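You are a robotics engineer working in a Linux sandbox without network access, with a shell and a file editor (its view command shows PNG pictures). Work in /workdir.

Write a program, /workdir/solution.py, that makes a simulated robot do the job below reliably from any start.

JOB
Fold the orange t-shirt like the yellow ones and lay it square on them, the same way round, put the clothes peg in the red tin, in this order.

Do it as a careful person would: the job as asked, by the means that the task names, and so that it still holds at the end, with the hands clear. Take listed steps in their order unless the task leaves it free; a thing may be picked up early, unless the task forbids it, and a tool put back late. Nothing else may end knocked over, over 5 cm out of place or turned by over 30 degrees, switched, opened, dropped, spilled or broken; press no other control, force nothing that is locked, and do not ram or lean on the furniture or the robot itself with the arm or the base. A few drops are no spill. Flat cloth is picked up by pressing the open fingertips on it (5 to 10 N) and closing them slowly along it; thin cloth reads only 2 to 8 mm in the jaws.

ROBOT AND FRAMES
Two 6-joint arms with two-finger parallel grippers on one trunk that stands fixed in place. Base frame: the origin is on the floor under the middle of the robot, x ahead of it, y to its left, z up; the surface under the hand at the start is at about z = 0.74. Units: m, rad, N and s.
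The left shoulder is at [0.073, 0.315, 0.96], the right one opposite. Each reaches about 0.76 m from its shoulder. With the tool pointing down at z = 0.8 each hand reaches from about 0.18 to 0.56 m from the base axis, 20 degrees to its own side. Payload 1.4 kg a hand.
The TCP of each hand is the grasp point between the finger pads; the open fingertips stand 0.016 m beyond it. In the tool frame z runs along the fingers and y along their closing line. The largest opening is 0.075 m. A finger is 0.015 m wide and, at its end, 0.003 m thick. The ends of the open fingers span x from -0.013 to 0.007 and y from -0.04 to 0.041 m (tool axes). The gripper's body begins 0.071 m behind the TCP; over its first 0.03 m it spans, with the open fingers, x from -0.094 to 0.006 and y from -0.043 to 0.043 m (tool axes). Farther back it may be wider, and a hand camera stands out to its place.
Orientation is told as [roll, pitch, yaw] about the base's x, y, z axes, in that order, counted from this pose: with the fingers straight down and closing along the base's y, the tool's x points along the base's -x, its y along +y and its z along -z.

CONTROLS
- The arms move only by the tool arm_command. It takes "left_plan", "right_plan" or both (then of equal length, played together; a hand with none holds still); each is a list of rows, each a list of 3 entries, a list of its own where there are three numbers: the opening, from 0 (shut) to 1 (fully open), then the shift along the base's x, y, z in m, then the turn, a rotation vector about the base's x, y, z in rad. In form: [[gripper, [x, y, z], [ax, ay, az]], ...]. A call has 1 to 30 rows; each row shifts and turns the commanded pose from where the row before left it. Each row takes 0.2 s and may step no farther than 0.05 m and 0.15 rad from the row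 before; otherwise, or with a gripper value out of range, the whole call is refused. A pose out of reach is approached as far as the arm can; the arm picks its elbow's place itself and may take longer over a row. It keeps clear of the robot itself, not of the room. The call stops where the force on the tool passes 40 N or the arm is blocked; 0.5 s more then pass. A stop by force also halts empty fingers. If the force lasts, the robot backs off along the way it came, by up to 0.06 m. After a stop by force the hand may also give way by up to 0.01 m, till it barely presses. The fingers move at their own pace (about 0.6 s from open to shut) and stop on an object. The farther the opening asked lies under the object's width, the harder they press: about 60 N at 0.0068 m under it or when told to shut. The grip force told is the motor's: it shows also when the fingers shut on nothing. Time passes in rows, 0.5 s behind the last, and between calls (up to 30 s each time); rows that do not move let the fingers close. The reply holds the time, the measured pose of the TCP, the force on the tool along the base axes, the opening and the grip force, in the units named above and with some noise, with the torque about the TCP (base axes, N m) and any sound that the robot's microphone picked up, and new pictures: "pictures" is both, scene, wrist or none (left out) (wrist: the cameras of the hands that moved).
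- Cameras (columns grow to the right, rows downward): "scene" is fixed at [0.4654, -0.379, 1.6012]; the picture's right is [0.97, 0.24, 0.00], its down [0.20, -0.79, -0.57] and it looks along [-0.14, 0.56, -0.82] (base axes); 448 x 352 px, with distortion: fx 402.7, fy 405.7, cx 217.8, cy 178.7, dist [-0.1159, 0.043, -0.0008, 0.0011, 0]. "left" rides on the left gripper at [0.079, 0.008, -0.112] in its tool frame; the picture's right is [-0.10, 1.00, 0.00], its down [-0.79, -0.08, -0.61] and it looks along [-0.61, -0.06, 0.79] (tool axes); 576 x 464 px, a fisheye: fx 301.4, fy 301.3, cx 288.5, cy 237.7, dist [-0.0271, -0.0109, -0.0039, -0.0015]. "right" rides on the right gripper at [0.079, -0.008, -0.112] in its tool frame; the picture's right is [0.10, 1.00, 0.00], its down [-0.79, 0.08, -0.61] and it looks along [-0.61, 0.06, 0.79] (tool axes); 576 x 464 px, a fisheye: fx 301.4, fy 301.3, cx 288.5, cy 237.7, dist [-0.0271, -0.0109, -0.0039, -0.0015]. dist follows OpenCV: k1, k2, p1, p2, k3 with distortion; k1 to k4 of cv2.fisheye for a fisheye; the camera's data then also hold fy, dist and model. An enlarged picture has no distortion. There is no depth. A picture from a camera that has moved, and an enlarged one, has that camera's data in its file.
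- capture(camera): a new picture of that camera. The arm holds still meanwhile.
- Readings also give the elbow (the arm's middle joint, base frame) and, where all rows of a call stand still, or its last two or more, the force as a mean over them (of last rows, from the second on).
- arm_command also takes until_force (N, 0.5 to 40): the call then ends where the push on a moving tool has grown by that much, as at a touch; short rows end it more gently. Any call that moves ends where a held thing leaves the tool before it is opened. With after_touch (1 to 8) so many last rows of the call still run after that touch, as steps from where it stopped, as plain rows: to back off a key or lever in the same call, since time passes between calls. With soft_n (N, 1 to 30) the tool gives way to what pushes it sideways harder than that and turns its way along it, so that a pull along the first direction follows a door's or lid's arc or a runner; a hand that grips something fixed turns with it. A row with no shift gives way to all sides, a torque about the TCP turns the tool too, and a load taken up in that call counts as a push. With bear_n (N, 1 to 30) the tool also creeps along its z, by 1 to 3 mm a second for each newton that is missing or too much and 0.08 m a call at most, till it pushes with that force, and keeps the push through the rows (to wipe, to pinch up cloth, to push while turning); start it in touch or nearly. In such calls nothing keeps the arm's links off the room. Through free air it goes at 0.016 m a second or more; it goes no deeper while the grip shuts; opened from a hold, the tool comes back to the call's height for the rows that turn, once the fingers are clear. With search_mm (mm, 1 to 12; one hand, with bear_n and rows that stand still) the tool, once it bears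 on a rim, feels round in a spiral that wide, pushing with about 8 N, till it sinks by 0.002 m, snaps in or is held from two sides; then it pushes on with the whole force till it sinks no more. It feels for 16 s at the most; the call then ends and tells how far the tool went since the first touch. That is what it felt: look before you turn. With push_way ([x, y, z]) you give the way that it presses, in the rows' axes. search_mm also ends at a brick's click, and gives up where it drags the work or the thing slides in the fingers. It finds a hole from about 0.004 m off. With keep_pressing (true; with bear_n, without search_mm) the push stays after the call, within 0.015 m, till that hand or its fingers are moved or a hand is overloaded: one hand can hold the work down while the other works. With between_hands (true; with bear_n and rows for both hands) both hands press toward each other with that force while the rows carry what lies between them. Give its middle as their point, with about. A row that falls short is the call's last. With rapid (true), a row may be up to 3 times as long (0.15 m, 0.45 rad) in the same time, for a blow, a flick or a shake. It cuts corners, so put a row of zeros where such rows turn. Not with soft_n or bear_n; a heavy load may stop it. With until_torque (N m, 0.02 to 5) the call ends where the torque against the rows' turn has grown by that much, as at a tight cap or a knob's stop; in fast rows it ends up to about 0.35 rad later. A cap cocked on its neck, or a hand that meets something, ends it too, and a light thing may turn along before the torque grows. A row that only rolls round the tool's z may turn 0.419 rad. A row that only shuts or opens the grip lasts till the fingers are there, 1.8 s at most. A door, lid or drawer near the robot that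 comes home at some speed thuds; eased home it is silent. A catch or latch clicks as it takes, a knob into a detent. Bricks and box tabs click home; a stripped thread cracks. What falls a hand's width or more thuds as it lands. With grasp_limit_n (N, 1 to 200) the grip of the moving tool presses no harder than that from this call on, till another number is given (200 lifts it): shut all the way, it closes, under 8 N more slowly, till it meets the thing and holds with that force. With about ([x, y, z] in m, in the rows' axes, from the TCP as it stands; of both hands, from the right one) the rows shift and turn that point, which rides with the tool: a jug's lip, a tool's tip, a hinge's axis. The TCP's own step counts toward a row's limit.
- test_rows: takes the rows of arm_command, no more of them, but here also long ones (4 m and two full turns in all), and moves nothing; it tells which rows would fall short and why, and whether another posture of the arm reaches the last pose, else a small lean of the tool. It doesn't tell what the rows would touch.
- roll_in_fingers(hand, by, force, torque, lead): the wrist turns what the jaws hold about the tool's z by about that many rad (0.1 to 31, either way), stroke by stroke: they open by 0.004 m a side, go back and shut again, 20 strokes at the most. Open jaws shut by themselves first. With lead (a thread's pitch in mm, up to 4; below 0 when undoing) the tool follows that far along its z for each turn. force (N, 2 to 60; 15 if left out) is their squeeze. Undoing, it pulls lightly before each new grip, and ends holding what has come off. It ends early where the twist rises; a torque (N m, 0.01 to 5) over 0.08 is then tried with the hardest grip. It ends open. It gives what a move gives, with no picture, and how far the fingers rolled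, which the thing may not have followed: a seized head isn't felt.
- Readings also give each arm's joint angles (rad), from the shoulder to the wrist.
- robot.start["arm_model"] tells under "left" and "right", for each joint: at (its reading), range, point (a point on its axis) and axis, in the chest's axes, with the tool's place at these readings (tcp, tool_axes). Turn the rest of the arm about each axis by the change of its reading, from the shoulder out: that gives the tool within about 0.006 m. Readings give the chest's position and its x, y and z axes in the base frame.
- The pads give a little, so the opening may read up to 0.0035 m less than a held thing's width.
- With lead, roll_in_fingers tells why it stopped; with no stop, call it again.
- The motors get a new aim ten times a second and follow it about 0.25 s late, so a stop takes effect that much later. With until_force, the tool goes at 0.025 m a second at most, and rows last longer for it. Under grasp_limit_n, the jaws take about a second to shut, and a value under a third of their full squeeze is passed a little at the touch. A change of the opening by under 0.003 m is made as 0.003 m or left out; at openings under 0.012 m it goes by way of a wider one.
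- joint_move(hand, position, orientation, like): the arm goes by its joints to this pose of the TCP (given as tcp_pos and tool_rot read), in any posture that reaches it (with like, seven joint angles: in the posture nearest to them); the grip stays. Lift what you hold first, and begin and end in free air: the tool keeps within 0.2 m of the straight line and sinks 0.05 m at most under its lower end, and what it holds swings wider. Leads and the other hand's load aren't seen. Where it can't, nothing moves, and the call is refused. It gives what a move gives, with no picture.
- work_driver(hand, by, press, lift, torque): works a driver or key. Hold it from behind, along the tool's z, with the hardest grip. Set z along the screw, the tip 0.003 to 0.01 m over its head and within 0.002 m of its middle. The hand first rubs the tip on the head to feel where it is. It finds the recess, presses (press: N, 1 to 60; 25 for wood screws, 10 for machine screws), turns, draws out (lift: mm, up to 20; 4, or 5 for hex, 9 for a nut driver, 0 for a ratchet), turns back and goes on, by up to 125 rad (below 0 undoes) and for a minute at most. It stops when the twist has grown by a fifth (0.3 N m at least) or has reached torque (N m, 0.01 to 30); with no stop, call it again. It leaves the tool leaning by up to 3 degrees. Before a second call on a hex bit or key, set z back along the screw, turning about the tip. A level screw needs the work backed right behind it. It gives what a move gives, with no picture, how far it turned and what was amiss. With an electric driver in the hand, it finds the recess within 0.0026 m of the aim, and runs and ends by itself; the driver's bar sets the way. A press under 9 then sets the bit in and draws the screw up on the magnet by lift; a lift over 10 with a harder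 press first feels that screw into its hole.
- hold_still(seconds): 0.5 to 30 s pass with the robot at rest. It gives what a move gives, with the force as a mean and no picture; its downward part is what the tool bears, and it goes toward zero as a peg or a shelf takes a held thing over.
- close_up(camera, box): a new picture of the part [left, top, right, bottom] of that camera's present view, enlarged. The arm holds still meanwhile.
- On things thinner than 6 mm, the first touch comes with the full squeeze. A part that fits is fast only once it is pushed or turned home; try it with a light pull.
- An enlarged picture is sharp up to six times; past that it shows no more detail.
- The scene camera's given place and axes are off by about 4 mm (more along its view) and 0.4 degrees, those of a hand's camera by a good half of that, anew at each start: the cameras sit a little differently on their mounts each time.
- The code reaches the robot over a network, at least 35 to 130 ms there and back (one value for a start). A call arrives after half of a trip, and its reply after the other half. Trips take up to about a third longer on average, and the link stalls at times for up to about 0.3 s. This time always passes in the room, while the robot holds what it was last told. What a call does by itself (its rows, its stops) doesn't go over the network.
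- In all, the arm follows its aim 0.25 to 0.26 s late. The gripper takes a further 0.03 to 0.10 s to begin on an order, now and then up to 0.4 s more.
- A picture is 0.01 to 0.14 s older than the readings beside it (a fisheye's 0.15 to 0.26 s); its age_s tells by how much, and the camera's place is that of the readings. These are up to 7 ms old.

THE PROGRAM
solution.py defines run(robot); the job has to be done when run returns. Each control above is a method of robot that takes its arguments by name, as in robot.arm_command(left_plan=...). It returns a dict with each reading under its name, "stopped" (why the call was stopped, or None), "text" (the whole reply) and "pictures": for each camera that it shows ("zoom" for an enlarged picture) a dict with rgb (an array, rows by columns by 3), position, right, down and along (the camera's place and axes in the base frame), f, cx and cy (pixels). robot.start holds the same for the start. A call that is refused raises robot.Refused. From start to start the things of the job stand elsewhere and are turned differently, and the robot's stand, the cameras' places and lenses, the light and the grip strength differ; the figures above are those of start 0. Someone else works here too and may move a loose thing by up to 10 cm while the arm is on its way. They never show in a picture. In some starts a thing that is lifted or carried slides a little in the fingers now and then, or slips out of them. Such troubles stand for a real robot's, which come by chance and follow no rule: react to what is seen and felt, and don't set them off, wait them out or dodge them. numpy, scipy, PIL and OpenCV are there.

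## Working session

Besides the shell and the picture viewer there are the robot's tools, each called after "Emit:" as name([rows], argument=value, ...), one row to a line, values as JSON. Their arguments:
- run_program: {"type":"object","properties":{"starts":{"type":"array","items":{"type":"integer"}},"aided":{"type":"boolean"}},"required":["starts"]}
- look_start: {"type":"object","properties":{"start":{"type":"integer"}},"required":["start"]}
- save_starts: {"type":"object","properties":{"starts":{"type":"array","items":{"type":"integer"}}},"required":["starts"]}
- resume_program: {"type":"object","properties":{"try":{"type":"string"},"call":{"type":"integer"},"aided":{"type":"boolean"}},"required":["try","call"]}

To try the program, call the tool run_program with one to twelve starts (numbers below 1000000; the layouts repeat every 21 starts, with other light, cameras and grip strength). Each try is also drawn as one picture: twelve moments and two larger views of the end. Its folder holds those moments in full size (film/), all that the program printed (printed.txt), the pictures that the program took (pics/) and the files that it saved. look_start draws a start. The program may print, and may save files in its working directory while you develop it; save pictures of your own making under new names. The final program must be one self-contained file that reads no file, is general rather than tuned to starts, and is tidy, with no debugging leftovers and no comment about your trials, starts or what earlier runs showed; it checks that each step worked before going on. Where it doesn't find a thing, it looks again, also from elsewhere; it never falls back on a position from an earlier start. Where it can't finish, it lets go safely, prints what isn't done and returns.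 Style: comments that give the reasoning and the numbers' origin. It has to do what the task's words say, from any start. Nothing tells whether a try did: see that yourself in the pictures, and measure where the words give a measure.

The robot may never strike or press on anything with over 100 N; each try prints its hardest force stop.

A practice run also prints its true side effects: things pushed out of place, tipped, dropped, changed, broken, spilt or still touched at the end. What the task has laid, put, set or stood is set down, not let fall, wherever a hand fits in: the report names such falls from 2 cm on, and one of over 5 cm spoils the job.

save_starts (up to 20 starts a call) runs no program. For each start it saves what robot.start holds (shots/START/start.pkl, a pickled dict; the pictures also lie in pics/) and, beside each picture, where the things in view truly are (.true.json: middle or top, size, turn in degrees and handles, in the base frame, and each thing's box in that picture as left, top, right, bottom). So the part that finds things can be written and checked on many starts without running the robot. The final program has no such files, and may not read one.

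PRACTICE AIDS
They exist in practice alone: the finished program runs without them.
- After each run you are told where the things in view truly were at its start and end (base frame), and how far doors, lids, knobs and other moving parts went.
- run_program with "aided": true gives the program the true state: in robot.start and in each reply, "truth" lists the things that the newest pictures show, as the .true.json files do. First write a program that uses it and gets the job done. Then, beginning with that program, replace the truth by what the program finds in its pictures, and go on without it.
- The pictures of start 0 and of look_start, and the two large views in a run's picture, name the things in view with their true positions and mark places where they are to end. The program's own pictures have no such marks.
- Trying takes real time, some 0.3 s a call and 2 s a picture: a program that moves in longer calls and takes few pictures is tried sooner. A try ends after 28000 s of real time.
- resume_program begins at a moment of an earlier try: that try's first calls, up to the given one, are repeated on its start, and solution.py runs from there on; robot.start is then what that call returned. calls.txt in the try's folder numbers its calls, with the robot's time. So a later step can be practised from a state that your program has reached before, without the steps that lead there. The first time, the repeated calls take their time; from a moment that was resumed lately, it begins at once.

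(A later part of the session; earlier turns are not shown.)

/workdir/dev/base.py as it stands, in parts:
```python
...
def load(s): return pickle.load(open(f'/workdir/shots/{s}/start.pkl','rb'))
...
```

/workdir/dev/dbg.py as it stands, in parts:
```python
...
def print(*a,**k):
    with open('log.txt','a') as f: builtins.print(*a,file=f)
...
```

```bash
cd /workdir/dev/fin; sed -n 1,300p c_steps.py
```

```text
# ---------------------------------------------------------------------- getting about and looking

# Parked, the hands are beside the table and out of the scene camera's way. They go there and come
# back by way of GATE, over the table and above the railing, whose top is at z = 0.89.
PARK = {'left': (np.array([0.2, 0.55, 1.0]), tool(1.0)), 'right': (np.array([0.22, -0.52, 0.93]), tool(-0.9))}
GATE = {'left': (np.array([0.33, 0.3, 1.0]), tool()), 'right': (np.array([0.35, -0.3, 0.95]), tool())}
# A raster of the table within the left arm's reach, one view of its camera apart.
RASTER = [Frame((x, y)) for y in (0.28, 0.05) for x in (0.5, 0.68, 0.32)]


def parked(rig, hand):
    return np.linalg.norm(rig.pose(hand)[0] - PARK[hand][0]) < 0.06


def park(rig, aside=0 * UP):
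    """Draw the hands up, first a little aside if asked, and take them out of the way."""
    ways = {}
    for hand in HANDS:
        if not parked(rig, hand):
            tip, R = rig.pose(hand)
            above = np.r_[(tip + aside)[:2], max(0.9, tip[2] + 0.05)]
            ways[hand] = [(tip + aside + 0.04 * UP, R), (above, R), GATE[hand], PARK[hand]]
    if ways:
        rig.move(**ways)


def let_go(rig):
    """Lower whatever is held until it rests, open the fingers and park."""
    for _ in range(2):  # a touch of one hand ends the call for both
        ways = {}
        for hand in HANDS:
            tip, R = rig.pose(hand)
            room = (tip + hand_points(0) @ R.T)[:, 2].min() - TABLE - 0.015
            if rig.grip[hand] == 0 and room > 0.015:
                ways[hand] = [rig.as_read(hand, (tip - room * UP, R))]
        if ways:
            rig.follow(ways, 0.1, 0.014, until_force=10)
    shut = [hand for hand in HANDS if rig.grip[hand] == 0]
    if shut:
        rig.jaws(shut, [0.42])
    park(rig)


def vantage(hand, target, distance, yaw=None):
    """A pose whose camera looks down on a point from about this distance, clear of the fingers."""
    way = target - BASE[hand]
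    outward = bearing(way)
    yaw = outward if yaw is None else np.clip(yaw, outward - 1.8, outward + 1.8)
    # At this height an upright tool reaches 0.42 m out; what lies beyond is seen at a slant.
    tip = target + (distance + LENS[2]) * UP - max(0, level_length(way) - 0.42) * heading(outward)
    pitch = 0.0
    for _ in range(5):
        # The view is free from the tool's axis to the fingers, 32 degrees off it: aim in between.
        R = lean(hand, tip, tool(yaw, pitch), 0.018)
        x, _, z = (target - tip) @ R - LENS
        pitch += np.arctan2(-x, z) - 0.23
    return tip, R


def look_from(rig, hand, pose):
    rig.move(**{hand: [GATE[hand], pose] if parked(rig, hand) and hand == 'right' else [pose]})
    return rig.look(hand)


def locate(rig, name, fit, view, leads):
    """Find a thing with the left hand's camera: where the leads say, else all over the table.

    fit(pic, frame) seeks it near a frame, and view(frame) is the pose to look from. Gives the
    thing's frame and the picture.
    """
    for lead in leads + RASTER:
        for _ in range(2):
            pic = look_from(rig, 'left', view(lead))
            found = fit(pic, lead)
            if found.misfit > ROUGH:
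                break
            if found.misfit < GOOD and level_length(found.frame.origin - lead.origin) < 0.08:
                return found.frame, pic
            lead = found.frame
    raise Stuck(f'{name} is not to be seen')


def pinch(rig, opening, least, thickness=0.0, **poses):
    """Pinch up cloth at these poses and raise it by 2 cm; True if every hand holds some.

    A hand that has less than least between its fingers tries again, pressing harder. Friction adds
    some 3 N to the force aimed for, which makes it the 5 to 10 N that cloth needs.
    """
    rig.grip.update(dict.fromkeys(poses, opening))
    todo = poses
    for force in (4.5, 6.0, 7.5):
        def raised(height):
            return {hand: (tip + height * UP, R) for hand, (tip, R) in todo.items()}

        if any(rig.grip[hand] == 0 for hand in todo):
            rig.jaws(todo, [opening])
        # Coming straight down sets every joint's friction the way that the press expects it.
        high, low = raised(0.04 + thickness), raised(0.02 + thickness)
        rig.move(0.15, **{hand: [high[hand], high[hand], low[hand]] for hand in todo})
        rig.press(force, **raised(0.004 + thickness / 2))
        # The jaws close by 4 mm a row. A ridge of cloth that gives way between them can end the call.
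        if not rig.jaws(todo, [*np.arange(opening - 0.05, 0.15, -0.05), 0, 0, 0], sink=0.0001):
            rig.jaws(todo, [0, 0, 0])
        rig.move(0.1, **{hand: [pose] for hand, pose in raised(0.02).items()})
        todo = {hand: pose for hand, pose in todo.items() if rig.width(hand) < least}
        if not todo:
            break
    return all(rig.holds(hand, SOME_CLOTH) for hand in poses)


def check_cloth_held(rig):
    if not all(rig.holds(hand, SOME_CLOTH) for hand in HANDS):
        raise Stuck('the shirt has slipped out of the fingers')


# ------------------------------------------------------------------- folding the shirt's sides under

# What cloth reads in the jaws: the front alone 1.9 mm, front and back 2.6 mm or more, the strip 5 to 8.5.
SOME_CLOTH, BOTH_LAYERS, ALL_LAYERS = 0.001, 0.00245, 0.004
# The pinches, as u and v on the shirt: 3 cm inside hem and shoulder seam, and half the pile's width
# from the middle, less the 7 mm that the round of the fold adds.
HEM, SHOULDER = np.array([0.03, 0.087]), np.array([0.40, 0.087])
# Where the pinched line is laid down: clear of the pile, and with the whole swing within reach.
BENCH = Frame((0.30, 0.085), np.radians(-18))
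# Views for the calibration: x, y and height from the shirt's middle, then yaw and pitch in degrees.
# They differ in every joint, so that each joint's error shows, and resemble the working poses.
VIEWS = {'right': [(-0.05, 0.045, 0.2, -80, 15), (-0.02, 0, 0.2, 0, 0), (0.09, 0.115, 0.16, 20, 35),
                   (-0.04, -0.075, 0.15, 72, 40), (-0.12, 0.195, 0.2, 70, 15)],
         'left': [(-0.05, 0, 0.2, 60, 10), (-0.17, 0.095, 0.15, 0, -6), (0, 0.125, 0.2, -90, 5),
                  (0, 0.195, 0.15, -108, 38), (-0.19, 0.29, 0.2, -85, 25)]}


def find_shirt(rig):
    """The flat shirt's frame: from the scene camera, else from either hand's, high over the table."""
    found = fit_shirt(rig.overview((0.15, 0.8), (-0.5, 0.2)))
    for hand, y in (('right', -0.2), ('left', 0.0)):
        if found.misfit > GOOD:
            found = fit_shirt(look_from(rig, hand, vantage(hand, np.array([0.45, y, TABLE]), 0.46)))
            park(rig)
    if found.misfit > GOOD:
        raise Stuck('the orange shirt is not to be seen lying flat')
    return found.frame


def calibrate(rig, shirt):
    """Find both arms' errors from views of the shirt. Gives its frame as they see it, or None."""
    pics = []
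    rig.grip = dict.fromkeys(HANDS, NARROW)
    for hand, views in VIEWS.items():
        way = [GATE[hand]]
        for x, y, height, yaw, pitch in views:
            tip = shirt.at(0.23, 0, height) + [x, y, 0]
            outward = bearing(tip - BASE[hand])
            R = tool(np.clip(np.radians(yaw), outward - 1.7, outward + 1.7), np.radians(pitch))
            rig.move(**{hand: way + [(tip, R)]})
            pics.append(rig.look(hand))
            way = []
        if hand == 'right':
            rig.move(right=[GATE[hand], PARK[hand]])
    solution = solve_errors(pics, shirt)
    if solution is None:
        return None
    rig.errors, shirt = solution
    return shirt


def shoulder_pose(shirt):
    """The right hand's most upright pose at the shoulder pinch, with its jaws closing across the shirt."""
    tip = shirt.at(*SHOULDER)
    outward = bearing(tip - BASE['right'])
    # Heading straight outward reaches farthest; start halfway between that and the shirt's direction.
    shares, pitches = combinations(np.arange(0, 1.01, 0.1), np.arange(0.3, 1.3, 0.03))
    twists = shares * (outward - shirt.angle) / 2
    options = np.array([tool((outward + shirt.angle) / 2 + twist, pitch) for twist, pitch in zip(twists, pitches)])
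    beyond = strain_rising('right', tip, options, 0.018, 0.04)
    return tip, options[np.argmin(pitches + 0.7 * abs(twists) + 1e4 * beyond)]


def take_up(rig, shirt):
    """Pinch the hem with the left hand and the shoulder with the right. False if that has failed."""
    opening = 0.55  # 41 mm gather both layers, yet use up little of the shirt's width
    rig.grip = dict.fromkeys(HANDS, opening)
    rig.move(0.24, left=[(np.array([0.32, 0.15, 0.95]), tool(-0.5)), (shirt.at(0.06, 0.09, 0.12), tool(shirt.angle, -0.2))],
             right=[(np.array([0.38, -0.4, 0.93]), tool(-0.3, 0.3)), (np.array([0.5, -0.32, 0.9]), tool(0, 0.5))])
    seen = match(rig.look('left'), SHIRT, shirt, (0.03, 0.05), 0.25, 0.03, steps(0.06, 0.01), 0.055, pull=0.1)
    hem = seen.frame.at(*HEM)
    if seen.misfit > ROUGH or level_length(hem - shirt.at(*HEM)) > 0.02:
        return False
    # Near the robot the fingers point back at it, so that the camera stays clear of the plate.
    pitch = np.interp(hem[0], [0.19, 0.28], [-0.45, -0.15])
    if not pinch(rig, opening, BOTH_LAYERS, left=(hem, tool(shirt.angle, pitch))):
        return False

    # Beyond 0.62 m the right hand lies too flat to pinch, so the left draws the shirt nearer, as far
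    # as the plate allows. It then rolls its body outward, to make room for the right arm.
    draw = 0.0
    while level_length(shirt.at(*SHOULDER) - draw * shirt.u - BASE['right']) > 0.62 and hem[0] - draw * shirt.u[0] > 0.23:
        draw += 0.005
    rig.move(0.1, left=[(hem - draw * shirt.u + 0.025 * UP, tool(shirt.angle - 0.05, -0.3, -0.1)),
                        (hem - (draw - 0.012) * shirt.u + 0.035 * UP, tool(shirt.angle - 0.1, -0.3, -0.6))])
    shirt = shirt.moved(-draw, 0)

    # Pinching and drawing shift and turn the cloth, by up to 5 cm here, so the shoulder is measured anew.
    tip, R = shoulder_pose(shirt)
    pic = look_from(rig, 'right', (tip + 0.14 * UP - 0.03 * shirt.v, R))
    seen = match(pic, SHIRT, shirt, (0.39, 0.06), 0.2, 0.05, steps(0.2, 0.02), 0.022, pull=0.1)
    shoulder = seen.frame.at(*SHOULDER)
    if seen.misfit > ROUGH or level_length(shoulder - tip) > 0.065:
        return False
    return pinch(rig, opening, BOTH_LAYERS, right=shoulder_pose(Frame(shoulder, shirt.angle).moved(*-SHOULDER)))


def lay_on_sides(rig):
    """Lift the pinched shirt and lay it down on both its sides. Gives about where the strip lies."""
    hem, shoulder = (rig.pose(hand)[0] for hand in HANDS)
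    start, angle = Frame((hem + shoulder) / 2).origin, bearing(shoulder - hem)
    # The 0.37 m of cloth between the pinches are drawn taut, so that the fold comes out straight.
    length = max(np.linalg.norm(shoulder - hem), 0.365) + 0.008

    def line(middle, angle, rise, pitch, roll):
        """Both hands' poses; the shoulder is higher by rise. pitch and roll are the left hand's."""
        half = heading(angle) * np.sqrt(length ** 2 - rise ** 2) / 2 + rise / 2 * UP
        return (middle - half, tool(angle, pitch, roll)), (middle + half, tool(angle + 0.25, 0.55))

    def over_bench(v, height, rise=0.0, roll=0.0):
        return line(BENCH.at(length / 2, v, height), BENCH.angle, rise, -0.25, roll)

    # At 0.35 m the right half of the body and its sleeve, 0.347 m from the pinches, hang free.
    top = BENCH.at(length / 2 - 0.02, 0.02)
    lift = [line(start + (top - start) * k + (0.1 + 0.25 * k) * UP, angle + (BENCH.angle - angle) * k,
                 0.05 * k, -0.3 + 0.05 * k, -0.5 * (1 - k)) for k in (0.25, 0.5, 0.75, 1)]
    rig.move_both([line(start + [0, 0.01, 0.08], angle - 0.05, 0, -0.3, -0.55)] + lift, 0.15)
    check_cloth_held(rig)

    # Going down to the right lays the right side out on the table, its sleeve trailing to the left.
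    # The turning point fixes the right fold: what still hangs there, 0.16 m, and the round of the
    # fold become the strip's top. The left hand rolls outward, out of the right arm's way.
    rig.move_both([over_bench(-0.04, 0.31, 0.03), over_bench(-0.125, 0.235, 0.01, -0.3),
                   over_bench(-0.2, 0.16, 0, -0.45)], 0.1)
    check_cloth_held(rig)
    # Coming back lays the front over it, while the left side, hanging ahead, is swept underneath.
    rig.move_both([over_bench(-0.17, 0.155, 0, -0.35), over_bench(-0.08, 0.09, 0, -0.1),
                   over_bench(-0.02, 0.03), over_bench(0, 0.018)], 0.1)
    rig.jaws(HANDS, [0.35])
    park(rig, aside=0.015 * BENCH.v)
    return BENCH.moved(-HEM[0], -0.08)


def fold_sides(rig):
    """Fold the flat shirt into a strip, and give about where that lies."""
    rig.move(left=[PARK['left']], right=[PARK['right']])
    for _ in range(3):
        shirt = find_shirt(rig)
        if not rig.errors['left'].any():
            shirt = calibrate(rig, shirt)
        if shirt and take_up(rig, shirt):
            return lay_on_sides(rig)
        let_go(rig)
    raise Stuck('the shirt could not be taken up')


def measure_strip(rig, guess):
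    """Check that the sides have gone under, and give the strip's frame and width."""
    for yaw, distance in ((guess.angle + np.pi / 2, 0.39), (guess.angle, 0.46)):
        found = fit_strip(look_from(rig, 'right', vantage('right', guess.at(0.21, 0), distance, yaw)), guess)
        if found:
            strip, length, width = found
            # Still as long as the shirt, and as wide as the pile, each to within 4 cm.
            if abs(length - SHIRT.outline[:, 0].max()) < 0.04 and abs(width - PILE_SIZE[1]) < 0.04:
                return strip, width
    raise Stuck('the sides of the shirt have not folded under evenly')


# --------------------------------------------------------------- folding the strip onto the pile

TAUT = 0.004    # by this each hand moves out from its pinch, so that the fold stays straight


def strip_pair(frame, u, v, height, left_tilt, right_tilt, roll=0):
    """Poses for both hands, v to either side of a frame's line, with the jaws closing along it.

    The fingers lean in by the tilts, which keeps the hands' bodies apart. Where reach or the plate
    demand it, a hand twists toward the line's direction, rolls about the fold or (the right one)
    leans in more, as little as will do. Angles are in degrees.
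    """
    poses = []
    for hand, side, tilt, more in (('left', 1, left_tilt, [0]), ('right', -1, right_tilt, np.arange(0, 31, 2))):
        tip = frame.at(u, side * v, height)
        twists, rolls, tilts = np.radians(combinations(np.arange(-10, 71, 2), np.arange(-20, 31, 2.5), more))
        options = (rot(np.outer(np.radians(roll) + rolls, frame.v))
                   @ rot(np.outer(frame.angle - side * (np.pi / 2 - twists), UP))
                   @ rot(np.outer(np.radians(tilt) + tilts, [0, -1, 0])) @ DOWN)
        cost = (twists ** 2 + 0.4 * rolls ** 2 + 0.6 * tilts ** 2 + 1e3 * strain(hand, tip, options, 0.016)
                + 100 * np.maximum(0, 0.02 + clash(tip, options, hand_points(0), [PLATE])))
        poses.append((tip, options[np.argmin(cost)]))
    return poses


def pile_from_scene(rig):
    return fit_pile(rig.overview((0.12, 0.56), (0.1, 0.6)), Frame((0.32, 0.3)))
```

```bash
cd /workdir/dev/fin; sed -n 301,600p c_steps.py; python3 v6.py 031
```

```text
def pile_view(pile, turn=-np.pi / 2):
    return vantage('left', pile.at(0, 0, PILE_TOP), 0.34, pile.angle + turn)


def find_pile(rig):
    """The pile's frame as the left arm sees it, and the scene camera's fit of it."""
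    rig.grip['left'] = NARROW
    from_scene = pile_from_scene(rig)
    leads = [from_scene.frame] if from_scene.misfit < ROUGH else []
    return locate(rig, 'the yellow pile', fit_pile, pile_view, leads)[0], from_scene


def plate_overlap(pile, from_scene):
    """By how much a shirt laid on the pile would come nearer than 1 cm to the robot's plate."""
    x = pile.origin[0]
    if from_scene.misfit < GOOD:
        # The two cameras err independently. The scene's sees the pile's front, and puts it 7 mm out.
        x = (x + from_scene.frame.origin[0] - 0.007) / 2
    # The packet's nearest corner, which is rounded, lies 0.113 m behind the centre and 0.085 m aside.
    nearest = x - 0.113 * np.cos(pile.angle) - 0.085 * abs(np.sin(pile.angle))
    return max(0.0, PLATE.half_u + 0.01 - nearest)


def lift_strip(rig, strip, fold, reach):
    """Pinch the strip at fold from its hem, reach to either side, and lift it until it hangs double."""
    rig.grip = dict.fromkeys(HANDS, 0.3)
    left, right = strip_pair(strip, fold, 0.1, 0.13, 38, 40)
    rig.move(left=[(np.array([0.42, 0.22, 0.95]), tool(-1.0, 0.3)), left], right=[right, right])
    # The jaws open wide, to gather the layers underneath too.
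    left, right = strip_pair(strip, fold, reach, 0, 38, 40)
    if not pinch(rig, 0.9, ALL_LAYERS, thickness=0.005, left=left, right=right):
        raise Stuck('the fingers get no hold of the strip')
    # At 0.29 m both halves, 0.22 m long, hang clear of the table and the pile.
    rig.move_both([strip_pair(strip, fold, reach + TAUT, 0.1, 44, 45),
                   strip_pair(strip, fold - 0.02, reach + TAUT, 0.29, 50, 50)], 0.1)
    check_cloth_held(rig)


def lay_strip(rig, goal, last, reach):
    """Set the hanging ends on the goal's collar edge, lay the fold back to u = last, and let go."""
    def above(frame, u, height, left_tilt, roll=0, wider=0.0):
        return strip_pair(frame, u, reach + TAUT + wider, PILE_TOP + height, left_tilt, 52, roll)

    # The right hand leans more than the left, which makes the cloth hang and land to the left of
    # the hands' middle; the hands keep to the right by as much, at the touch, halfway and at the end.
    touch, halfway, end = goal.moved(0, -0.015), goal.moved(0, -0.01, -0.015), goal.moved(0, -0.004, -0.035)
    rig.move_both([above(touch, 0.14, 0.25, 50), above(touch, 0.14, 0.225, 50)], 0.15)
    check_cloth_held(rig)
    # From the touch the hands come back and down on a slack curve, which does not drag the ends.
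    # The left one straightens up on the way, to keep off the railing.
    rig.move_both([above(touch, 0.13, 0.2, 50), above(touch, 0.08, 0.175, 50), above(halfway, 0, 0.11, 45),
                   above(end, last + 0.02, 0.065, 28, 5), above(end, last, 0.04, 15, 5)], 0.08)
    rig.jaws(HANDS, [0.3, 0.4])
    rig.move_both([above(end, last - 0.005, 0.08, 15, 5, 0.01), above(end, last + 0.01, 0.16, 15, 5, 0.03)], 0.1)


def smooth_fold(rig, packet, u):
    """Pat down the fold's corners, which stand 1 cm too high where the jaws have gathered them."""
    rig.grip['left'] = 1.0
    R = tool(packet.angle, -0.3)    # the fingers point back, so that the camera clears the plate
    for v in (0.04, -0.04):
        rig.move(0.15, left=[(packet.at(u, v, PILE_TOP + height), R) for height in (0.09, 0.03)])
        rig.press(3.0, left=(packet.at(u, v, PILE_TOP + 0.012), R))
        rig.move(0.1, left=[(packet.at(u, v, PILE_TOP + 0.08), R)])


def fold_onto_pile(rig, strip, width, pile, from_scene):
    """Lift the strip by its middle, lay it doubled on the pile, and check how it lies."""
    # A pile that close to the plate gets its shirt a little shorter, farther out and straighter,
    # each by well under the job's 2.5 cm, so that the robot does not touch the shirt at the end.
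    overlap = plate_overlap(pile, from_scene)
    shorter, farther = min(0.35 * overlap, 0.007), min(0.5 * overlap, 0.011)
    straighter = -np.sign(pile.angle) * min(1.8 * overlap, 0.04, abs(pile.angle))
    # The fold lies 6 mm short of the strip's middle, so that the collar half covers the hem half.
    # The pinches are 36 mm inside the edges, where both sides lie under them.
    reach = max(0.054, width / 2 - 0.036)
    lift_strip(rig, strip, 0.219 + shorter, reach)

    # This is the last view of the pile before the shirt hides it: follow it if it has been moved.
    now = pile_from_scene(rig)
    shift = now.frame.origin - from_scene.frame.origin
    if max(now.misfit, from_scene.misfit) < GOOD and level_length(shift) > 0.015:
        pile = Frame(pile.origin + shift, pile.angle + now.frame.angle - from_scene.frame.angle)

    # The hands stop 38 mm short of the near edge: the ridge in the jaws unrolls that far. Patting
    # spreads the fold by a further 5 mm, and by less if it is done farther in.
    goal = pile.moved(0.003 + farther, 0, straighter)
    lay_strip(rig, goal, -0.076 + shorter, reach)
    rig.move(left=[(goal.at(-0.06, 0.05, 0.2), tool(goal.angle - 0.8, -0.1))] * 2,
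             right=[(np.array([0.34, -0.1, 0.95]), tool(0.8)), PARK['right']])
    smooth_fold(rig, goal, -0.085 + 3 * shorter)

    for turn in (-np.pi / 2, 0):
        if lies_square(look_from(rig, 'left', pile_view(pile, turn)), pile):
            return pile
    raise Stuck('the folded shirt does not lie square on the pile')


# --------------------------------------------------------------------------- the peg and the tin

PEG_OPENING = 0.6   # 45 mm leave 14 mm either side of the peg for errors
PEG_HELD = 0.008    # half the peg's width


def railing(y):
    """The railing along the table's left edge, which is 0.44 m or more out, and beyond this y."""
    return Block(Frame((0.4, max(0.44, y) + 0.2)), 1.0, 0.2, 0.15)


def peg_orientations(yaws, rolls, pitches):
    """Like tool(), for arrays, but rolled about the level line of the heading: the peg's own axis."""
    return rot(np.outer(yaws, UP)) @ rot(np.outer(rolls, [1, 0, 0])) @ rot(np.outer(pitches, [0, -1, 0])) @ DOWN


def locate_box(rig, name, fit, view, last=None):
    """Find the peg or the tin: where it was last seen, else where the scene camera shows it."""
    from_scene = fit(rig.overview((0.3, 0.82), (-0.05, 0.52)), Frame((0.55, 0.24)), 0.3)
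    return locate(rig, name, fit, view, [lead for lead in (last, from_scene.frame) if lead])


def locate_tin(rig, last=None):
    def view(tin):
        # Turned across the arm, as it will be over the tin, the hand has the same errors as there,
        # and its camera sees the tin's floor. It keeps to the side to which it is turned already.
        outward = bearing(tin.origin - BASE['left'])
        side = -1 if rig.reading('left')[1][:, 0] @ heading(outward + np.pi / 2) > 0 else 1
        return tin.at(0, 0, 0.18) - 0.1 * heading(outward), tool(outward + 1.5 * side, 0.05)

    return locate_box(rig, 'the red tin', fit_tin, view, last)


def plan_grasp(peg, tin, pile):
    """The orientation, and its pitch, that takes the peg by its sides with 15 mm of room all round."""
    skews, flips, rolls, pitches = np.radians(combinations(steps(18, 6), [0, 180], steps(48, 4), np.arange(0, 46, 5)))
    options = peg_orientations(peg.angle + flips + skews, rolls, pitches)
    tip = peg.at(0, 0, 0.003)
    blocks = [railing(tip[1] + 0.05), Block(pile, 0.125, 0.105, 0.08), Block(tin, TIN.length / 2, TIN.width / 2, TIN.height)]
    beyond = strain_rising('left', tip, options, 0.018, 0.07)
    depth = clash(tip, options, hand_points(0.075 * PEG_OPENING), blocks)
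    # Best is square to the peg, pitched by 15 degrees so that the gripper's body stands over the
    # fingers, and with the camera, which stands out farthest, away from the railing.
    cost = (3 * skews ** 2 + 1.5 * rolls ** 2 + 0.5 * (pitches - np.radians(15)) ** 2 + 0.2 * (options[:, 1, 0] > 0)
            + 1e3 * beyond + 30 * np.maximum(0, 0.015 + depth))
    best = np.argmin(cost)
    if beyond[best] > 0.018 or depth[best] > 0.02:
        raise Stuck('the peg lies where the hand cannot get at it')
    return options[best], pitches[best]


def plan_release(tin, pitch, R):
    """The pose that brings the held peg lowest into the tin, with room for it and for the fingers.

    A far tin is reached only with the hand rolled over, its lower finger just above the near rim.
    The peg may then also dip by 10 degrees, which lets the hand stand more upright.
    """
    skews, rolls, dips, us, vs, lifts = combinations(
        np.radians(steps(36, 12)), np.radians(steps(60, 3)), np.radians([0, 10]),
        steps(0.012, 0.012), steps(0.02, 0.01), [0, 0.006, 0.012])
    flip = np.pi * (R[:, 0] @ tin.u > 0)
    options = peg_orientations(tin.angle + flip + skews, rolls, pitch - dips)
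    # The floor is 4 mm up and the peg reaches 3 mm below the tips; rolled, the lower finger does more.
    heights = 0.012 + 0.012 * abs(np.sin(rolls)) + 0.02 * dips + lifts
    tips = tin.at(us[:, None], vs[:, None], heights[:, None])
    # The walls, 3 mm thick, are taken as 40 mm so that the depth of a clash with them tells.
    half_u, half_v = TIN.length / 2 + 0.017, TIN.width / 2 + 0.017
    blocks = [railing(tin.origin[1] + 0.09)]
    for side in (1, -1):
        blocks += [Block(tin.moved(side * half_u, 0), 0.02, half_v + 0.02, TIN.height),
                   Block(tin.moved(0, side * half_v), half_u + 0.02, 0.02, TIN.height)]
    peg_ends = np.array([(x, y, 0) for x in (-0.045, 0.045) for y in (-0.009, 0.009)]) @ tool(0, pitch)
    hand, peg = (clash(tips, options, points, blocks) for points in (hand_points(0.03), peg_ends))
    beyond = strain_rising('left', tips, options, 0.016, 0.08)
    # The peg must not land on the rim, whereas a finger that touches it merely stops the soft arm.
    crowding = 60 * np.maximum(0, 0.017 + peg) + 40 * np.maximum(0, hand) + 10 * np.maximum(0, 0.015 + hand)
    best = np.argmin(25 * lifts + 0.3 * skews ** 2 + 0.2 * rolls ** 2 + 2 * dips ** 2 + crowding + 1e3 * beyond)
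    if beyond[best] > 0.02:
        raise Stuck('the tin is out of reach')
    return tips[best], options[best]


def take_peg(rig, tin, pile):
    """Pick the peg up. Gives the pitch at which it is held, or None if it is not in the fingers."""
    peg = locate_box(rig, 'the clothes peg', fit_peg, lambda near: vantage('left', near.origin, 0.32))[0]
    R, pitch = plan_grasp(peg, tin, pile)
    tip = peg.at(0, 0, 0.003)
    rig.move(left=[(tip + 0.13 * UP, R), (tip + 0.06 * UP, R)])
    # Seen from the grasping posture, the arm's remaining errors cancel; and the peg may have been moved.
    seen = fit_peg(rig.look('left'), peg, 0.12)
    if seen.misfit > GOOD or level_length(seen.frame.origin - tip) > 0.02 or abs(seen.frame.u @ peg.v) > 0.3:
        rig.move(left=[(tip + 0.16 * UP, R)])
        return None
    tip = seen.frame.at(0, 0, 0.003)
    rig.move(0.1, left=[(tip + 0.04 * UP, R), (tip + 0.02 * UP, R)])
    # The table's height is felt: touch it, then ease off by 3 mm so that the fingers close freely.
    rig.press(1.0, left=(tip, R))
    rig.move(0.05, left=[(np.r_[tip[:2], rig.pose('left')[0][2] + 0.003], R)])
    rig.jaws(['left'], [0, 0, 0], grasp_limit_n=25)
    rig.move(0.1, left=[(tip + 0.1 * UP, R)])
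    return pitch if rig.holds('left', PEG_HELD) else None


def tin_is_there(pic, tin):
    """Whether the red that shows past the fingers lies where the tin is taken to be, to within 2 cm."""
    mask, u, v = footprint(pic, TIN, tin, 0.18)
    within = mask & (abs(u) < TIN.length / 2 + 0.02) & (abs(v) < TIN.width / 2 + 0.02)
    return within.sum() * 1e-6 > 0.25 * TIN.length * TIN.width and within.sum() > 0.93 * mask.sum()


def put_in_tin(rig, tin, pitch):
    """Set the held peg down on the tin's floor, unless it slips out first. Gives the tin's frame."""
    for looks_left in (2, 1, 0):
        tip, R = plan_release(tin, pitch, rig.pose('left')[1])
        rig.move(0.15, within=0.004, left=[(tip + 0.1 * UP, R), (tip + 0.05 * UP, R)])
        if not rig.holds('left', PEG_HELD):
            return tin
        if not looks_left or tin_is_there(rig.look('left'), tin):
            break
        rig.move(0.15, left=[(tip + 0.14 * UP, R)])
        tin = locate_tin(rig, tin)[0]
    rig.move(0.05, left=[(tip, R)])
    # A hand that has come to rest on the floor or the rim is eased, or it would spring on opening.
    height = rig.pose('left')[0][2]
    if height > tip[2] + 0.006:
        tip = np.r_[tip[:2], height + 0.002]
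        rig.move(0.05, left=[(tip, R)])
    rig.jaws(['left'], [0.42])  # just free of the peg, and clear of the walls
    # Straight up first: a finger drawn back over the rim would drag the tin along.
    tip = rig.pose('left')[0]
    rig.move(0.08, left=[(tip + 0.04 * UP, R), (tip - 0.03 * R[:, 2] + 0.12 * UP, R)])
    return tin


def stow_peg(rig, pile):
    """Bring the peg into the tin. Each round starts with a look into it, which is also the check."""
    tin = None
    for rounds_left in range(6, -1, -1):
        rig.grip['left'] = PEG_OPENING
        tin, pic = locate_tin(rig, tin)
        if peg_in_tin(pic, tin):
            return
        pitch = take_peg(rig, tin, pile) if rounds_left else None
        if pitch is not None:
            tin = put_in_tin(rig, tin, pitch)
    raise Stuck('the peg has not got into the tin')


# -------------------------------------------------------------------------------------- the job

def run(robot):
    rig = Rig(robot)
    todo = ['fold the orange t-shirt and lay it square on the yellow ones', 'put the clothes peg in the red tin']
    try:
        guess = fold_sides(rig)
        pile, from_scene = find_pile(rig)
        strip, width = measure_strip(rig, guess)
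        pile = fold_onto_pile(rig, strip, width, pile, from_scene)
        todo.pop(0)
        stow_peg(rig, pile)
        todo.pop(0)
    except (Stuck, robot.Refused) as trouble:
        print(f'Stopped: {trouble}.')
    try:
        let_go(rig)
    except (Stuck, robot.Refused) as trouble:
        print(f'The hands could not be parked: {trouble}.')
    print('Not done: ' + '; '.join(todo) + '.' if todo else 'The shirt is on the pile and the peg is in the tin.')
316 c [-9.  5.] neck [107.  15.] box [[-115, 86], [-101, -91], [108, -61], [88, 114]] own [[79, 38], [73, -27], [41, 56], [49, -38]] 0.822
317 c [-10.   9.] neck [98.  8.] box [[89, 103], [-106, 91], [-101, -82], [89, -80]] own [[97, 39], [100, -37], [23, 17], [32, -44]] 0.816
318 c [-8.  0.] neck [109.  11.] box [[99, 99], [-94, 96], [-104, -84], [83, -101]] own [[88, 54], [67, -57], [57, -16], [33, -30]] 0.825
320 c [-9.  8.] neck [101.  16.] box [[-99, 100], [-97, -93], [92, -76], [84, 116]] own [[96, 70], [97, -33], [42, 4], [35, -19]] 0.813
322 c [-16.   3.] neck [97.  5.] box [[93, 94], [-112, 84], [-108, -93], [101, -69]] own [[65, 50], [82, -23], [30, 17], [34, -52]] 0.82
324 c [-6. -2.] neck [109.  17.] box [[98, 105], [-107, 90], [-104, -95], [83, -100]] own [[98, 52], [88, -83], [59, -39], [40, -29]] 0.832
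328 c [-21.  -9.] neck [97.  4.] box [[82, 99], [-119, 85], [-123, -90], [79, -91]] own [[60, 12], [67, -45], [50, -10], [26, -52]] 0.833
329 c [-2. -1.] neck [105.   5.] box [[99, 96], [-97, 88], [-95, -95], [109, -76]] own [[92, 15], [91, -18], [40, -10], [47, -45]] 0.814
330 c [-18.  13.] neck [89. 23.] box [[78, 121], [-114, 99], [-100, -90], [85, -76]] own [[67, 37], [77, -16], [25, 25], [43, -17]] 0.817
331 c [-12.   8.] neck [102.   7.] box [[98, 98], [-110, 84], [-105, -74], [116, -48]] own [[69, 29], [88, -27], [31, 13], [52, -43]] 0.822
332 c [-19.   8.] neck [96. 25.] box [[-121, 99], [-109, -95], [79, -93], [83, 113]] own [[73, 54], [80, -42], [52, -1], [23, -31]] 0.824
335 c [-10.   1.] neck [100. -17.] box [[95, 90], [-107, 90], [-101, -93], [117, -65]] own [[72, 28], [85, -33], [24, 22], [49, -49]] 0.824
```

View /workdir/dev/o.png

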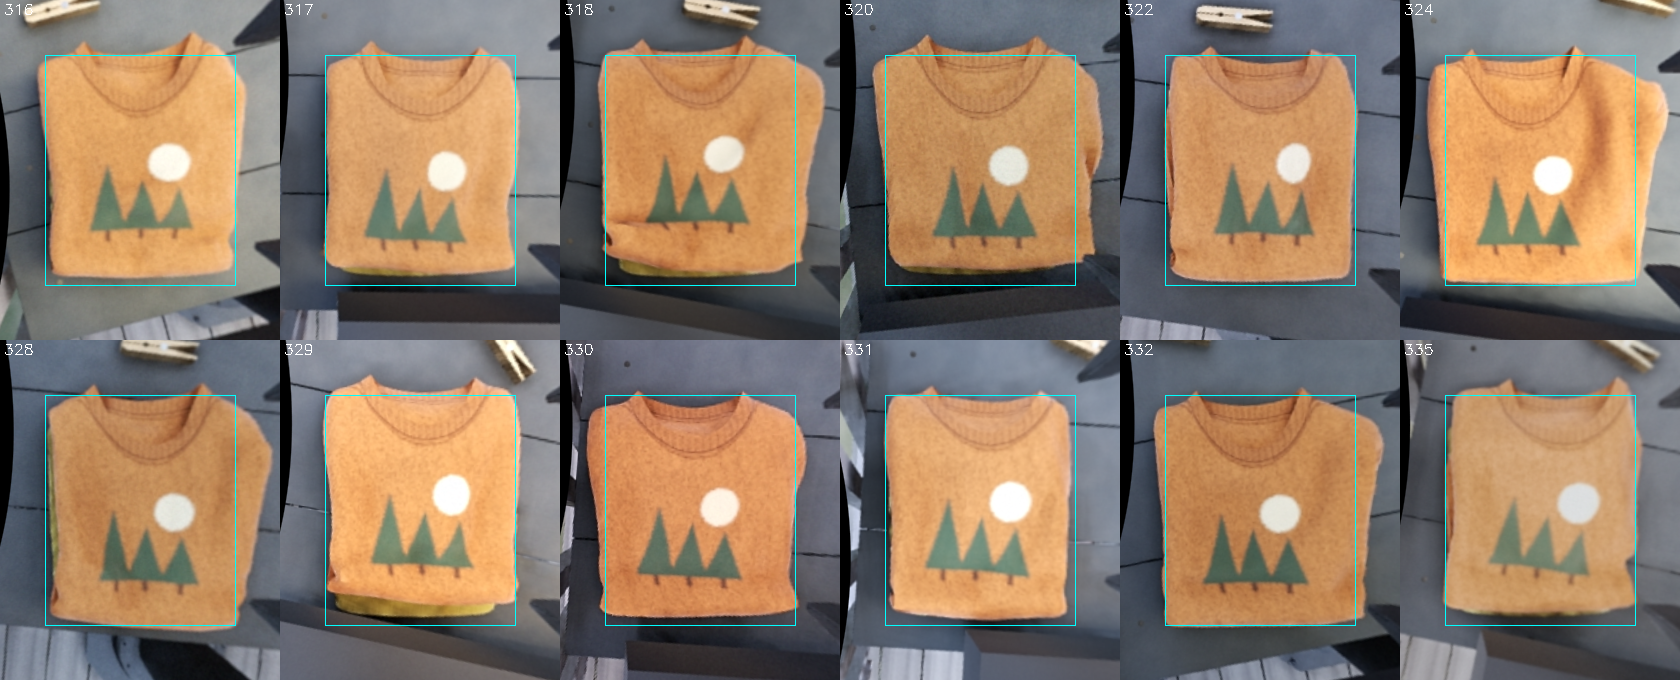

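```bash
cd /workdir/dev/fin; cat v6.py; echo ------; cat v7.py; echo -----; cat v9.py; echo ----; cat w1.py; ls /workdir/runs | tail -15; ls /workdir/runs/031_start324; cat /workdir/runs/031_start324/printed.txt
```

```text
import sys,pickle,glob; sys.path.insert(0,'..')
from base import loadpic,save
from final import *
ims=[]
for d in sorted(glob.glob(f'/workdir/runs/{sys.argv[1]}_start*')):
    K=dict(pickle.load(open(d+'/kept.pkl','rb')))
    if 'lies_square' not in K: continue
    a=K['lies_square'][0]; F=Frame(*a[1]['frame'])
    rgb,u,v=plan_view(a[0],F,0.05,(-0.17,0.17),(-0.14,0.14),0.001); rgb=rgb[::-1,::-1].copy()
    cv2.rectangle(rgb,(140-95,170-115),(140+95,170+115),(0,255,255),1); cv2.putText(rgb,d[-3:],(3,14),0,0.5,(255,255,255),1); ims.append(rgb)
    try:
        T={t['name']:t for t in pickle.load(open(d+'/truth1.pkl','rb'))}; T0={t['name']:t for t in pickle.load(open(d+'/truth0.pkl','rb'))}
        y=T.get('folded yellow t-shirt') or T0['folded yellow t-shirt']; P=Frame(y['centre'],np.radians(y['yaw']+90)); o=T['orange t-shirt']
        if abs(P.angle)>1.5: P=Frame(y['centre'],P.angle+np.pi)
        print(d[-3:],'c',(P.of(np.array(o['centre']))*1e3).round(),'neck',(P.of(np.array(o['neck']))*1e3).round(),'box',(P.of(np.array(o['corners'])).T*1e3).round().astype(int).tolist(),'own',(P.of(np.array(o['own_corners'])).T*1e3).round().astype(int).tolist(),o['top_z'])
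    except Exception as e: print(d[-3:],repr(e))
ims+=[ims[0]*0]*(12-len(ims))
save('../o.png',np.vstack([np.hstack(ims[:6]),np.hstack(ims[6:])]))
------
import sys,pickle,glob
from final import *
A=[]
for d in sorted(sum([glob.glob(f'/workdir/runs/{r}_start*') for r in sys.argv[1:]],[])):
    T=pickle.load(open(d+'/truth1.pkl','rb')); T0=pickle.load(open(d+'/truth0.pkl','rb'))
    y=max([t for t in T0+T if 'yellow' in t['name']],key=lambda t:t['centre'][2]); P=Frame(y['centre'],np.radians(y['yaw']+90)); o=[t for t in T if 'orange' in t['name']][0]
    if abs(P.angle)>1.5: P=Frame(y['centre'],P.angle+np.pi)
    B=P.of(np.array(o['corners'])).T*1e3; B=np.array([B[np.argmax(B@s)] for s in ((1,1),(1,-1),(-1,-1),(-1,1))])
    row=np.r_[P.of(np.array(o['centre']))*1e3,P.of(np.array(o['neck']))*1e3,B.ravel(),P.of(np.array(o['own_corners']))[0].max()*1e3]; A.append(row)
    print(d[-3:],*['%5.0f'%x for x in row])
print('    centre      neck        far-left    far-right   near-right  near-left  own')
print('avg',*['%5.0f'%x for x in np.mean(A,0)]); print('sd ',*['%5.0f'%x for x in np.std(A,0)])
-----
import sys,pickle,glob; sys.path.insert(0,'..')
from base import loadpic,save
from final import *
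ims=[]
for d in sorted(glob.glob(f'/workdir/runs/{sys.argv[1]}_start*')):
    K=dict(pickle.load(open(d+'/kept.pkl','rb'))); F=Frame(*K['lies_square'][0][1]['frame'])
    p=loadpic(sorted(glob.glob(d+'/pics/*zoom.png'))[-1][:-4]) if 0 else loadpic(sorted(glob.glob(d+'/pics/*scene.png'))[-1][:-4])
    c=project(p,F.at(0,0,0.04)); M=np.array([[3.2,0,200-3.2*c[0]],[0,3.2,200-3.2*c[1]]])
    im=cv2.warpAffine(p['rgb'],M,(400,400),flags=cv2.INTER_CUBIC); cv2.putText(im,d[-3:],(3,14),0,0.5,(255,255,255),1); ims.append(im)
ims+=[ims[0]*0]*(12-len(ims))
save('../o.png',np.vstack([np.hstack(ims[i:i+4]) for i in (0,4,8)]))
----


# ---- development wrapper
import builtins, pickle, inspect
KEPT = {}
def log(*a):
    with open('log.txt', 'a') as f: builtins.print(*a, file=f)
Frame.__repr__ = lambda s: f'F({s.origin[0]:.3f},{s.origin[1]:.3f},{np.degrees(s.angle):.1f})'
Fit.__repr__ = lambda s: f'{s.frame} m={s.misfit:.2f}'
def _where(): return [f'{f.function}:{f.lineno}' for f in inspect.stack()[2:] if f.function not in ('send','follow','move','<genexpr>','move_both','jaws','press','look_from','inner')][0]
_send = Rig.send
def send(s, rows, drag=None, **k):
    try: return _send(s, rows, drag, **k)
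    finally:
        L = s.reply
        log(f"{L['time']:5.1f}", _where(), *[f"{h[0]}{(s.pose(h)[0]*1e3).round().astype(int).tolist()} r{np.degrees(L[h+'_tool_rot']).round().astype(int).tolist()} F{L[h+'_wrist_force'][2]} w{L[h+'_width']*1e3:.1f}".replace(', ', ',') for h in rows], L['stopped'] or '', *[f'!! {k[-20:]}: {v}' for k, v in L.items() if 'out of reach' in k or 'sound' in k])
Rig.send = send
def _spy(name, keep=False, show=lambda r: r):
    f = globals()[name]
    def inner(*a, **k):
        r = f(*a, **k); log('  ', name, show(r))
        if keep: KEPT.setdefault(name, []).append((a, r)); pickle.dump([(n, [[{'frame': (x.origin, x.angle)} if isinstance(x, Frame) else x for x in a if isinstance(x, (dict, Frame))] for a, r in v]) for n, v in KEPT.items()], open('kept.pkl', 'wb'))
        return r
    globals()[name] = inner
for n in ('fit_shirt', 'fit_pile', 'plate_overlap'): _spy(n)
for n in ('fit_strip', 'lies_square', 'peg_in_tin', 'tin_is_there', 'fit_peg', 'fit_tin'): _spy(n, True)
_spy('solve_errors', show=lambda r: r and (r[1], [np.degrees(c[:6]).round(1).tolist() for c in r[0].values()]))
_spy('plan_release', show=lambda r: r[0].round(3))
_match = match
def match(*a, **k):
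    r = _match(*a, **k)
    if k.get('pull'): log('   match', a[2], r)
    return r
_run = run
def run(robot):
    pickle.dump(robot.start.get('truth'), open('truth0.pkl', 'wb'))
    _run(robot)
    pickle.dump(robot.capture(camera='scene').get('truth'), open('truth1.pkl', 'wb'))
028_start309
029_start311
030_start305
031_start316
031_start317
031_start318
031_start320
031_start322
031_start324
031_start328
031_start329
031_start330
031_start331
031_start332
031_start335
calls.txt
film
film.png
kept.pkl
log.txt
pics
printed.txt
solution.py
truth0.pkl
truth1.pkl
The shirt is on the pile and the peg is in the tin.
```

```bash
cd /workdir/dev/fin; python3 - <<'E'
import pickle,glob
T=pickle.load(open('/workdir/runs/031_start324/truth1.pkl','rb'))
for t in T: print(t)
T=pickle.load(open('/workdir/runs/031_start324/truth0.pkl','rb'))
for t in T:
    if 'shirt' in t['name']: print(t)
E
cat v8.py; python3 v8.py 031
```

```text
{'name': 'orange t-shirt', 'centre': [0.298, 0.316, 0.793], 'corners': [[0.388, 0.435, 0.801], [0.187, 0.395, 0.798], [0.212, 0.212, 0.796], [0.399, 0.23, 0.814]], 'top_z': 0.832, 'own_corners': [[0.395, 0.383, 0.787], [0.402, 0.247, 0.794], [0.367, 0.287, 0.791], [0.347, 0.295, 0.793]], 'lies_open': 0.32, 'neck': [0.41, 0.349, 0.783]}
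{'name': 'clothes peg', 'centre': [0.655, 0.218, 0.751], 'size': [0.084, 0.017, 0.015], 'yaw': -83.0, 'tilt': 0, 'foot_top_z': [0.744, 0.759]}
{'name': 'peg tin', 'top': [0.643, 0.215, 0.744], 'size': [0.134, 0.094], 'yaw': -57.0}
{'name': 'porch post', 'centre': [0.24, -0.525, 0.764], 'size': [0.016, 0.016, 0.048], 'yaw': -90.0, 'tilt': 0, 'foot_top_z': [0.74, 0.788]}
{'name': 'gable with a hole', 'centre': [0.245, -0.585, 0.777], 'size': [0.156, 0.016, 0.073], 'yaw': 0.0, 'tilt': 0, 'foot_top_z': [0.74, 0.813]}
{'name': 'porch post', 'centre': [0.32, -0.525, 0.764], 'size': [0.016, 0.016, 0.048], 'yaw': -90.0, 'tilt': 0, 'foot_top_z': [0.74, 0.788]}
{'name': 'long plain log', 'centre': [0.245, -0.645, 0.75], 'size': [0.156, 0.02, 0.02], 'yaw': 0.0, 'tilt': 0, 'foot_top_z': [0.74, 0.76]}
{'name': 'long green log', 'centre': [0.245, -0.695, 0.75], 'size': [0.156, 0.02, 0.02], 'yaw': 0.0, 'tilt': 0, 'foot_top_z': [0.74, 0.76]}
{'name': 'chimney', 'centre': [0.42, -0.525, 0.759], 'size': [0.025, 0.025, 0.038], 'yaw': -90.0, 'tilt': 0, 'foot_top_z': [0.74, 0.778]}
{'name': 'plain gable', 'centre': [0.425, -0.585, 0.777], 'size': [0.156, 0.016, 0.073], 'yaw': 0.0, 'tilt': 0, 'foot_top_z': [0.74, 0.813]}
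{'name': 'long plain log', 'centre': [0.245, -0.745, 0.75], 'size': [0.156, 0.02, 0.02], 'yaw': 0.0, 'tilt': 0, 'foot_top_z': [0.74, 0.76]}
{'name': 'long green log', 'centre': [0.425, -0.645, 0.75], 'size': [0.156, 0.02, 0.02], 'yaw': 0.0, 'tilt': 0, 'foot_top_z': [0.74, 0.76]}
{'name': 'long plain log', 'centre': [0.245, -0.795, 0.75], 'size': [0.156, 0.02, 0.02], 'yaw': 0.0, 'tilt': 0, 'foot_top_z': [0.74, 0.76]}
{'name': 'long plain log', 'centre': [0.425, -0.695, 0.75], 'size': [0.156, 0.02, 0.02], 'yaw': 0.0, 'tilt': 0, 'foot_top_z': [0.74, 0.76]}
{'name': 'folded yellow t-shirt', 'centre': [0.304, 0.319, 0.771], 'size': [0.189, 0.229, 0.021], 'yaw': -83.0, 'tilt': 0, 'foot_top_z': [0.761, 0.782]}
{'name': 'long plain log', 'centre': [0.425, -0.745, 0.75], 'size': [0.156, 0.02, 0.02], 'yaw': 0.0, 'tilt': 0, 'foot_top_z': [0.74, 0.76]}
{'name': 'orange t-shirt', 'centre': [0.428, -0.172, 0.742], 'corners': [[0.53, 0.086, 0.743], [0.189, -0.017, 0.742], [0.205, -0.349, 0.742], [0.554, -0.418, 0.743]], 'top_z': 0.748, 'own_corners': [[0.189, -0.017, 0.742], [0.205, -0.349, 0.742], [0.554, -0.418, 0.743], [0.53, 0.086, 0.743]], 'lies_open': 1.0, 'neck': [0.631, -0.162, 0.742]}
{'name': 'folded yellow t-shirt', 'centre': [0.304, 0.319, 0.771], 'size': [0.189, 0.229, 0.021], 'yaw': -83.0, 'tilt': 0, 'foot_top_z': [0.761, 0.782]}
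{'name': 'folded yellow t-shirt', 'centre': [0.317, 0.317, 0.75], 'size': [0.189, 0.229, 0.021], 'yaw': -86.0, 'tilt': 0, 'foot_top_z': [0.738, 0.762]}
import sys,pickle,glob; sys.path.insert(0,'..')
from base import loadpic,save
from final import *
ims=[];A=[]
for d in sorted(glob.glob(f'/workdir/runs/{sys.argv[1]}_start*')):
    K=dict(pickle.load(open(d+'/kept.pkl','rb')))
    if 'fit_strip' not in K: continue
    a=K['fit_strip'][0]; F=fit_strip(a[0],Frame(*a[1]['frame']))[0]
    rgb,u,v=plan_view(a[0],F,0.006,(-0.02,0.48),(-0.14,0.14),0.001); m=largest(orange(*tones(a[0],rgb)))
    us=[0.02,0.1,0.18,0.22,0.26,0.3,0.34,0.38,0.40]
    L=[v[i][m[i]].max()*1e3 for x in us for i in [int((x+0.02)*1e3)]]; R=[v[i][m[i]].min()*1e3 for x in us for i in [int((x+0.02)*1e3)]]
    A.append(L+R); print(d[-3:],*['%4.0f'%x for x in L],'|',*['%4.0f'%x for x in R])
    rgb=rgb[::-1,::-1].copy()
    cv2.rectangle(rgb,(140-95,480-450),(140+95,480),(0,255,255),1); cv2.putText(rgb,d[-3:],(3,14),0,0.5,(255,255,255),1); ims.append(rgb)
print('avg',*['%4.0f'%x for x in np.mean(A,0)])
ims+=[ims[0]*0]*(12-len(ims))
save('../o.png',np.vstack([np.hstack(ims[:6]),np.hstack(ims[6:])]))
316   92   90   89   90   90   92   93   93   95 |  -88  -90  -93  -94  -93  -91  -88  -84  -80
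317   93   93   91   90   90   90   92   94   93 |  -96  -90  -93  -94  -93  -90  -90  -86  -81
318   99   98   97   97   96   97   99   98  100 |  -95  -95  -99 -100 -100  -96  -95  -92  -85
320   99  100   98   97   96   97   99  102  103 |  -94  -99 -101 -101 -101  -97  -98  -94  -87
322   96   94   91   90   88   88   91   88   89 |  -93  -93  -92  -90  -89  -88  -88  -86  -82
324   94   96   98   99   99  100  102  103  105 |  -96  -97  -96  -99 -101 -101 -102 -101  -97
328   94   92   92   93   94   95   97   97   98 |  -90  -92  -94  -95  -96  -97  -96  -92  -85
329  102   95   93   93   93   93   96   95   96 |  -94  -95  -96  -95  -95  -94  -93  -92  -89
330   97   96   95   94   93   93   96   98  101 |  -92  -94  -96  -96  -94  -93  -93  -92  -88
331   97   91   88   87   85   84   85   87   88 |  -91  -90  -86  -85  -84  -84  -85  -86  -86
332   99   97   98   97   96   97   98  100  102 |  -94  -96 -100 -100  -99  -97  -95  -92  -87
335   97   94   92   92   92   91   92   91   92 |  -91  -93  -93  -93  -93  -90  -87  -80  -71
avg   97   95   94   93   93   93   95   96   97  -93  -94  -95  -95  -95  -93  -92  -90  -85
```

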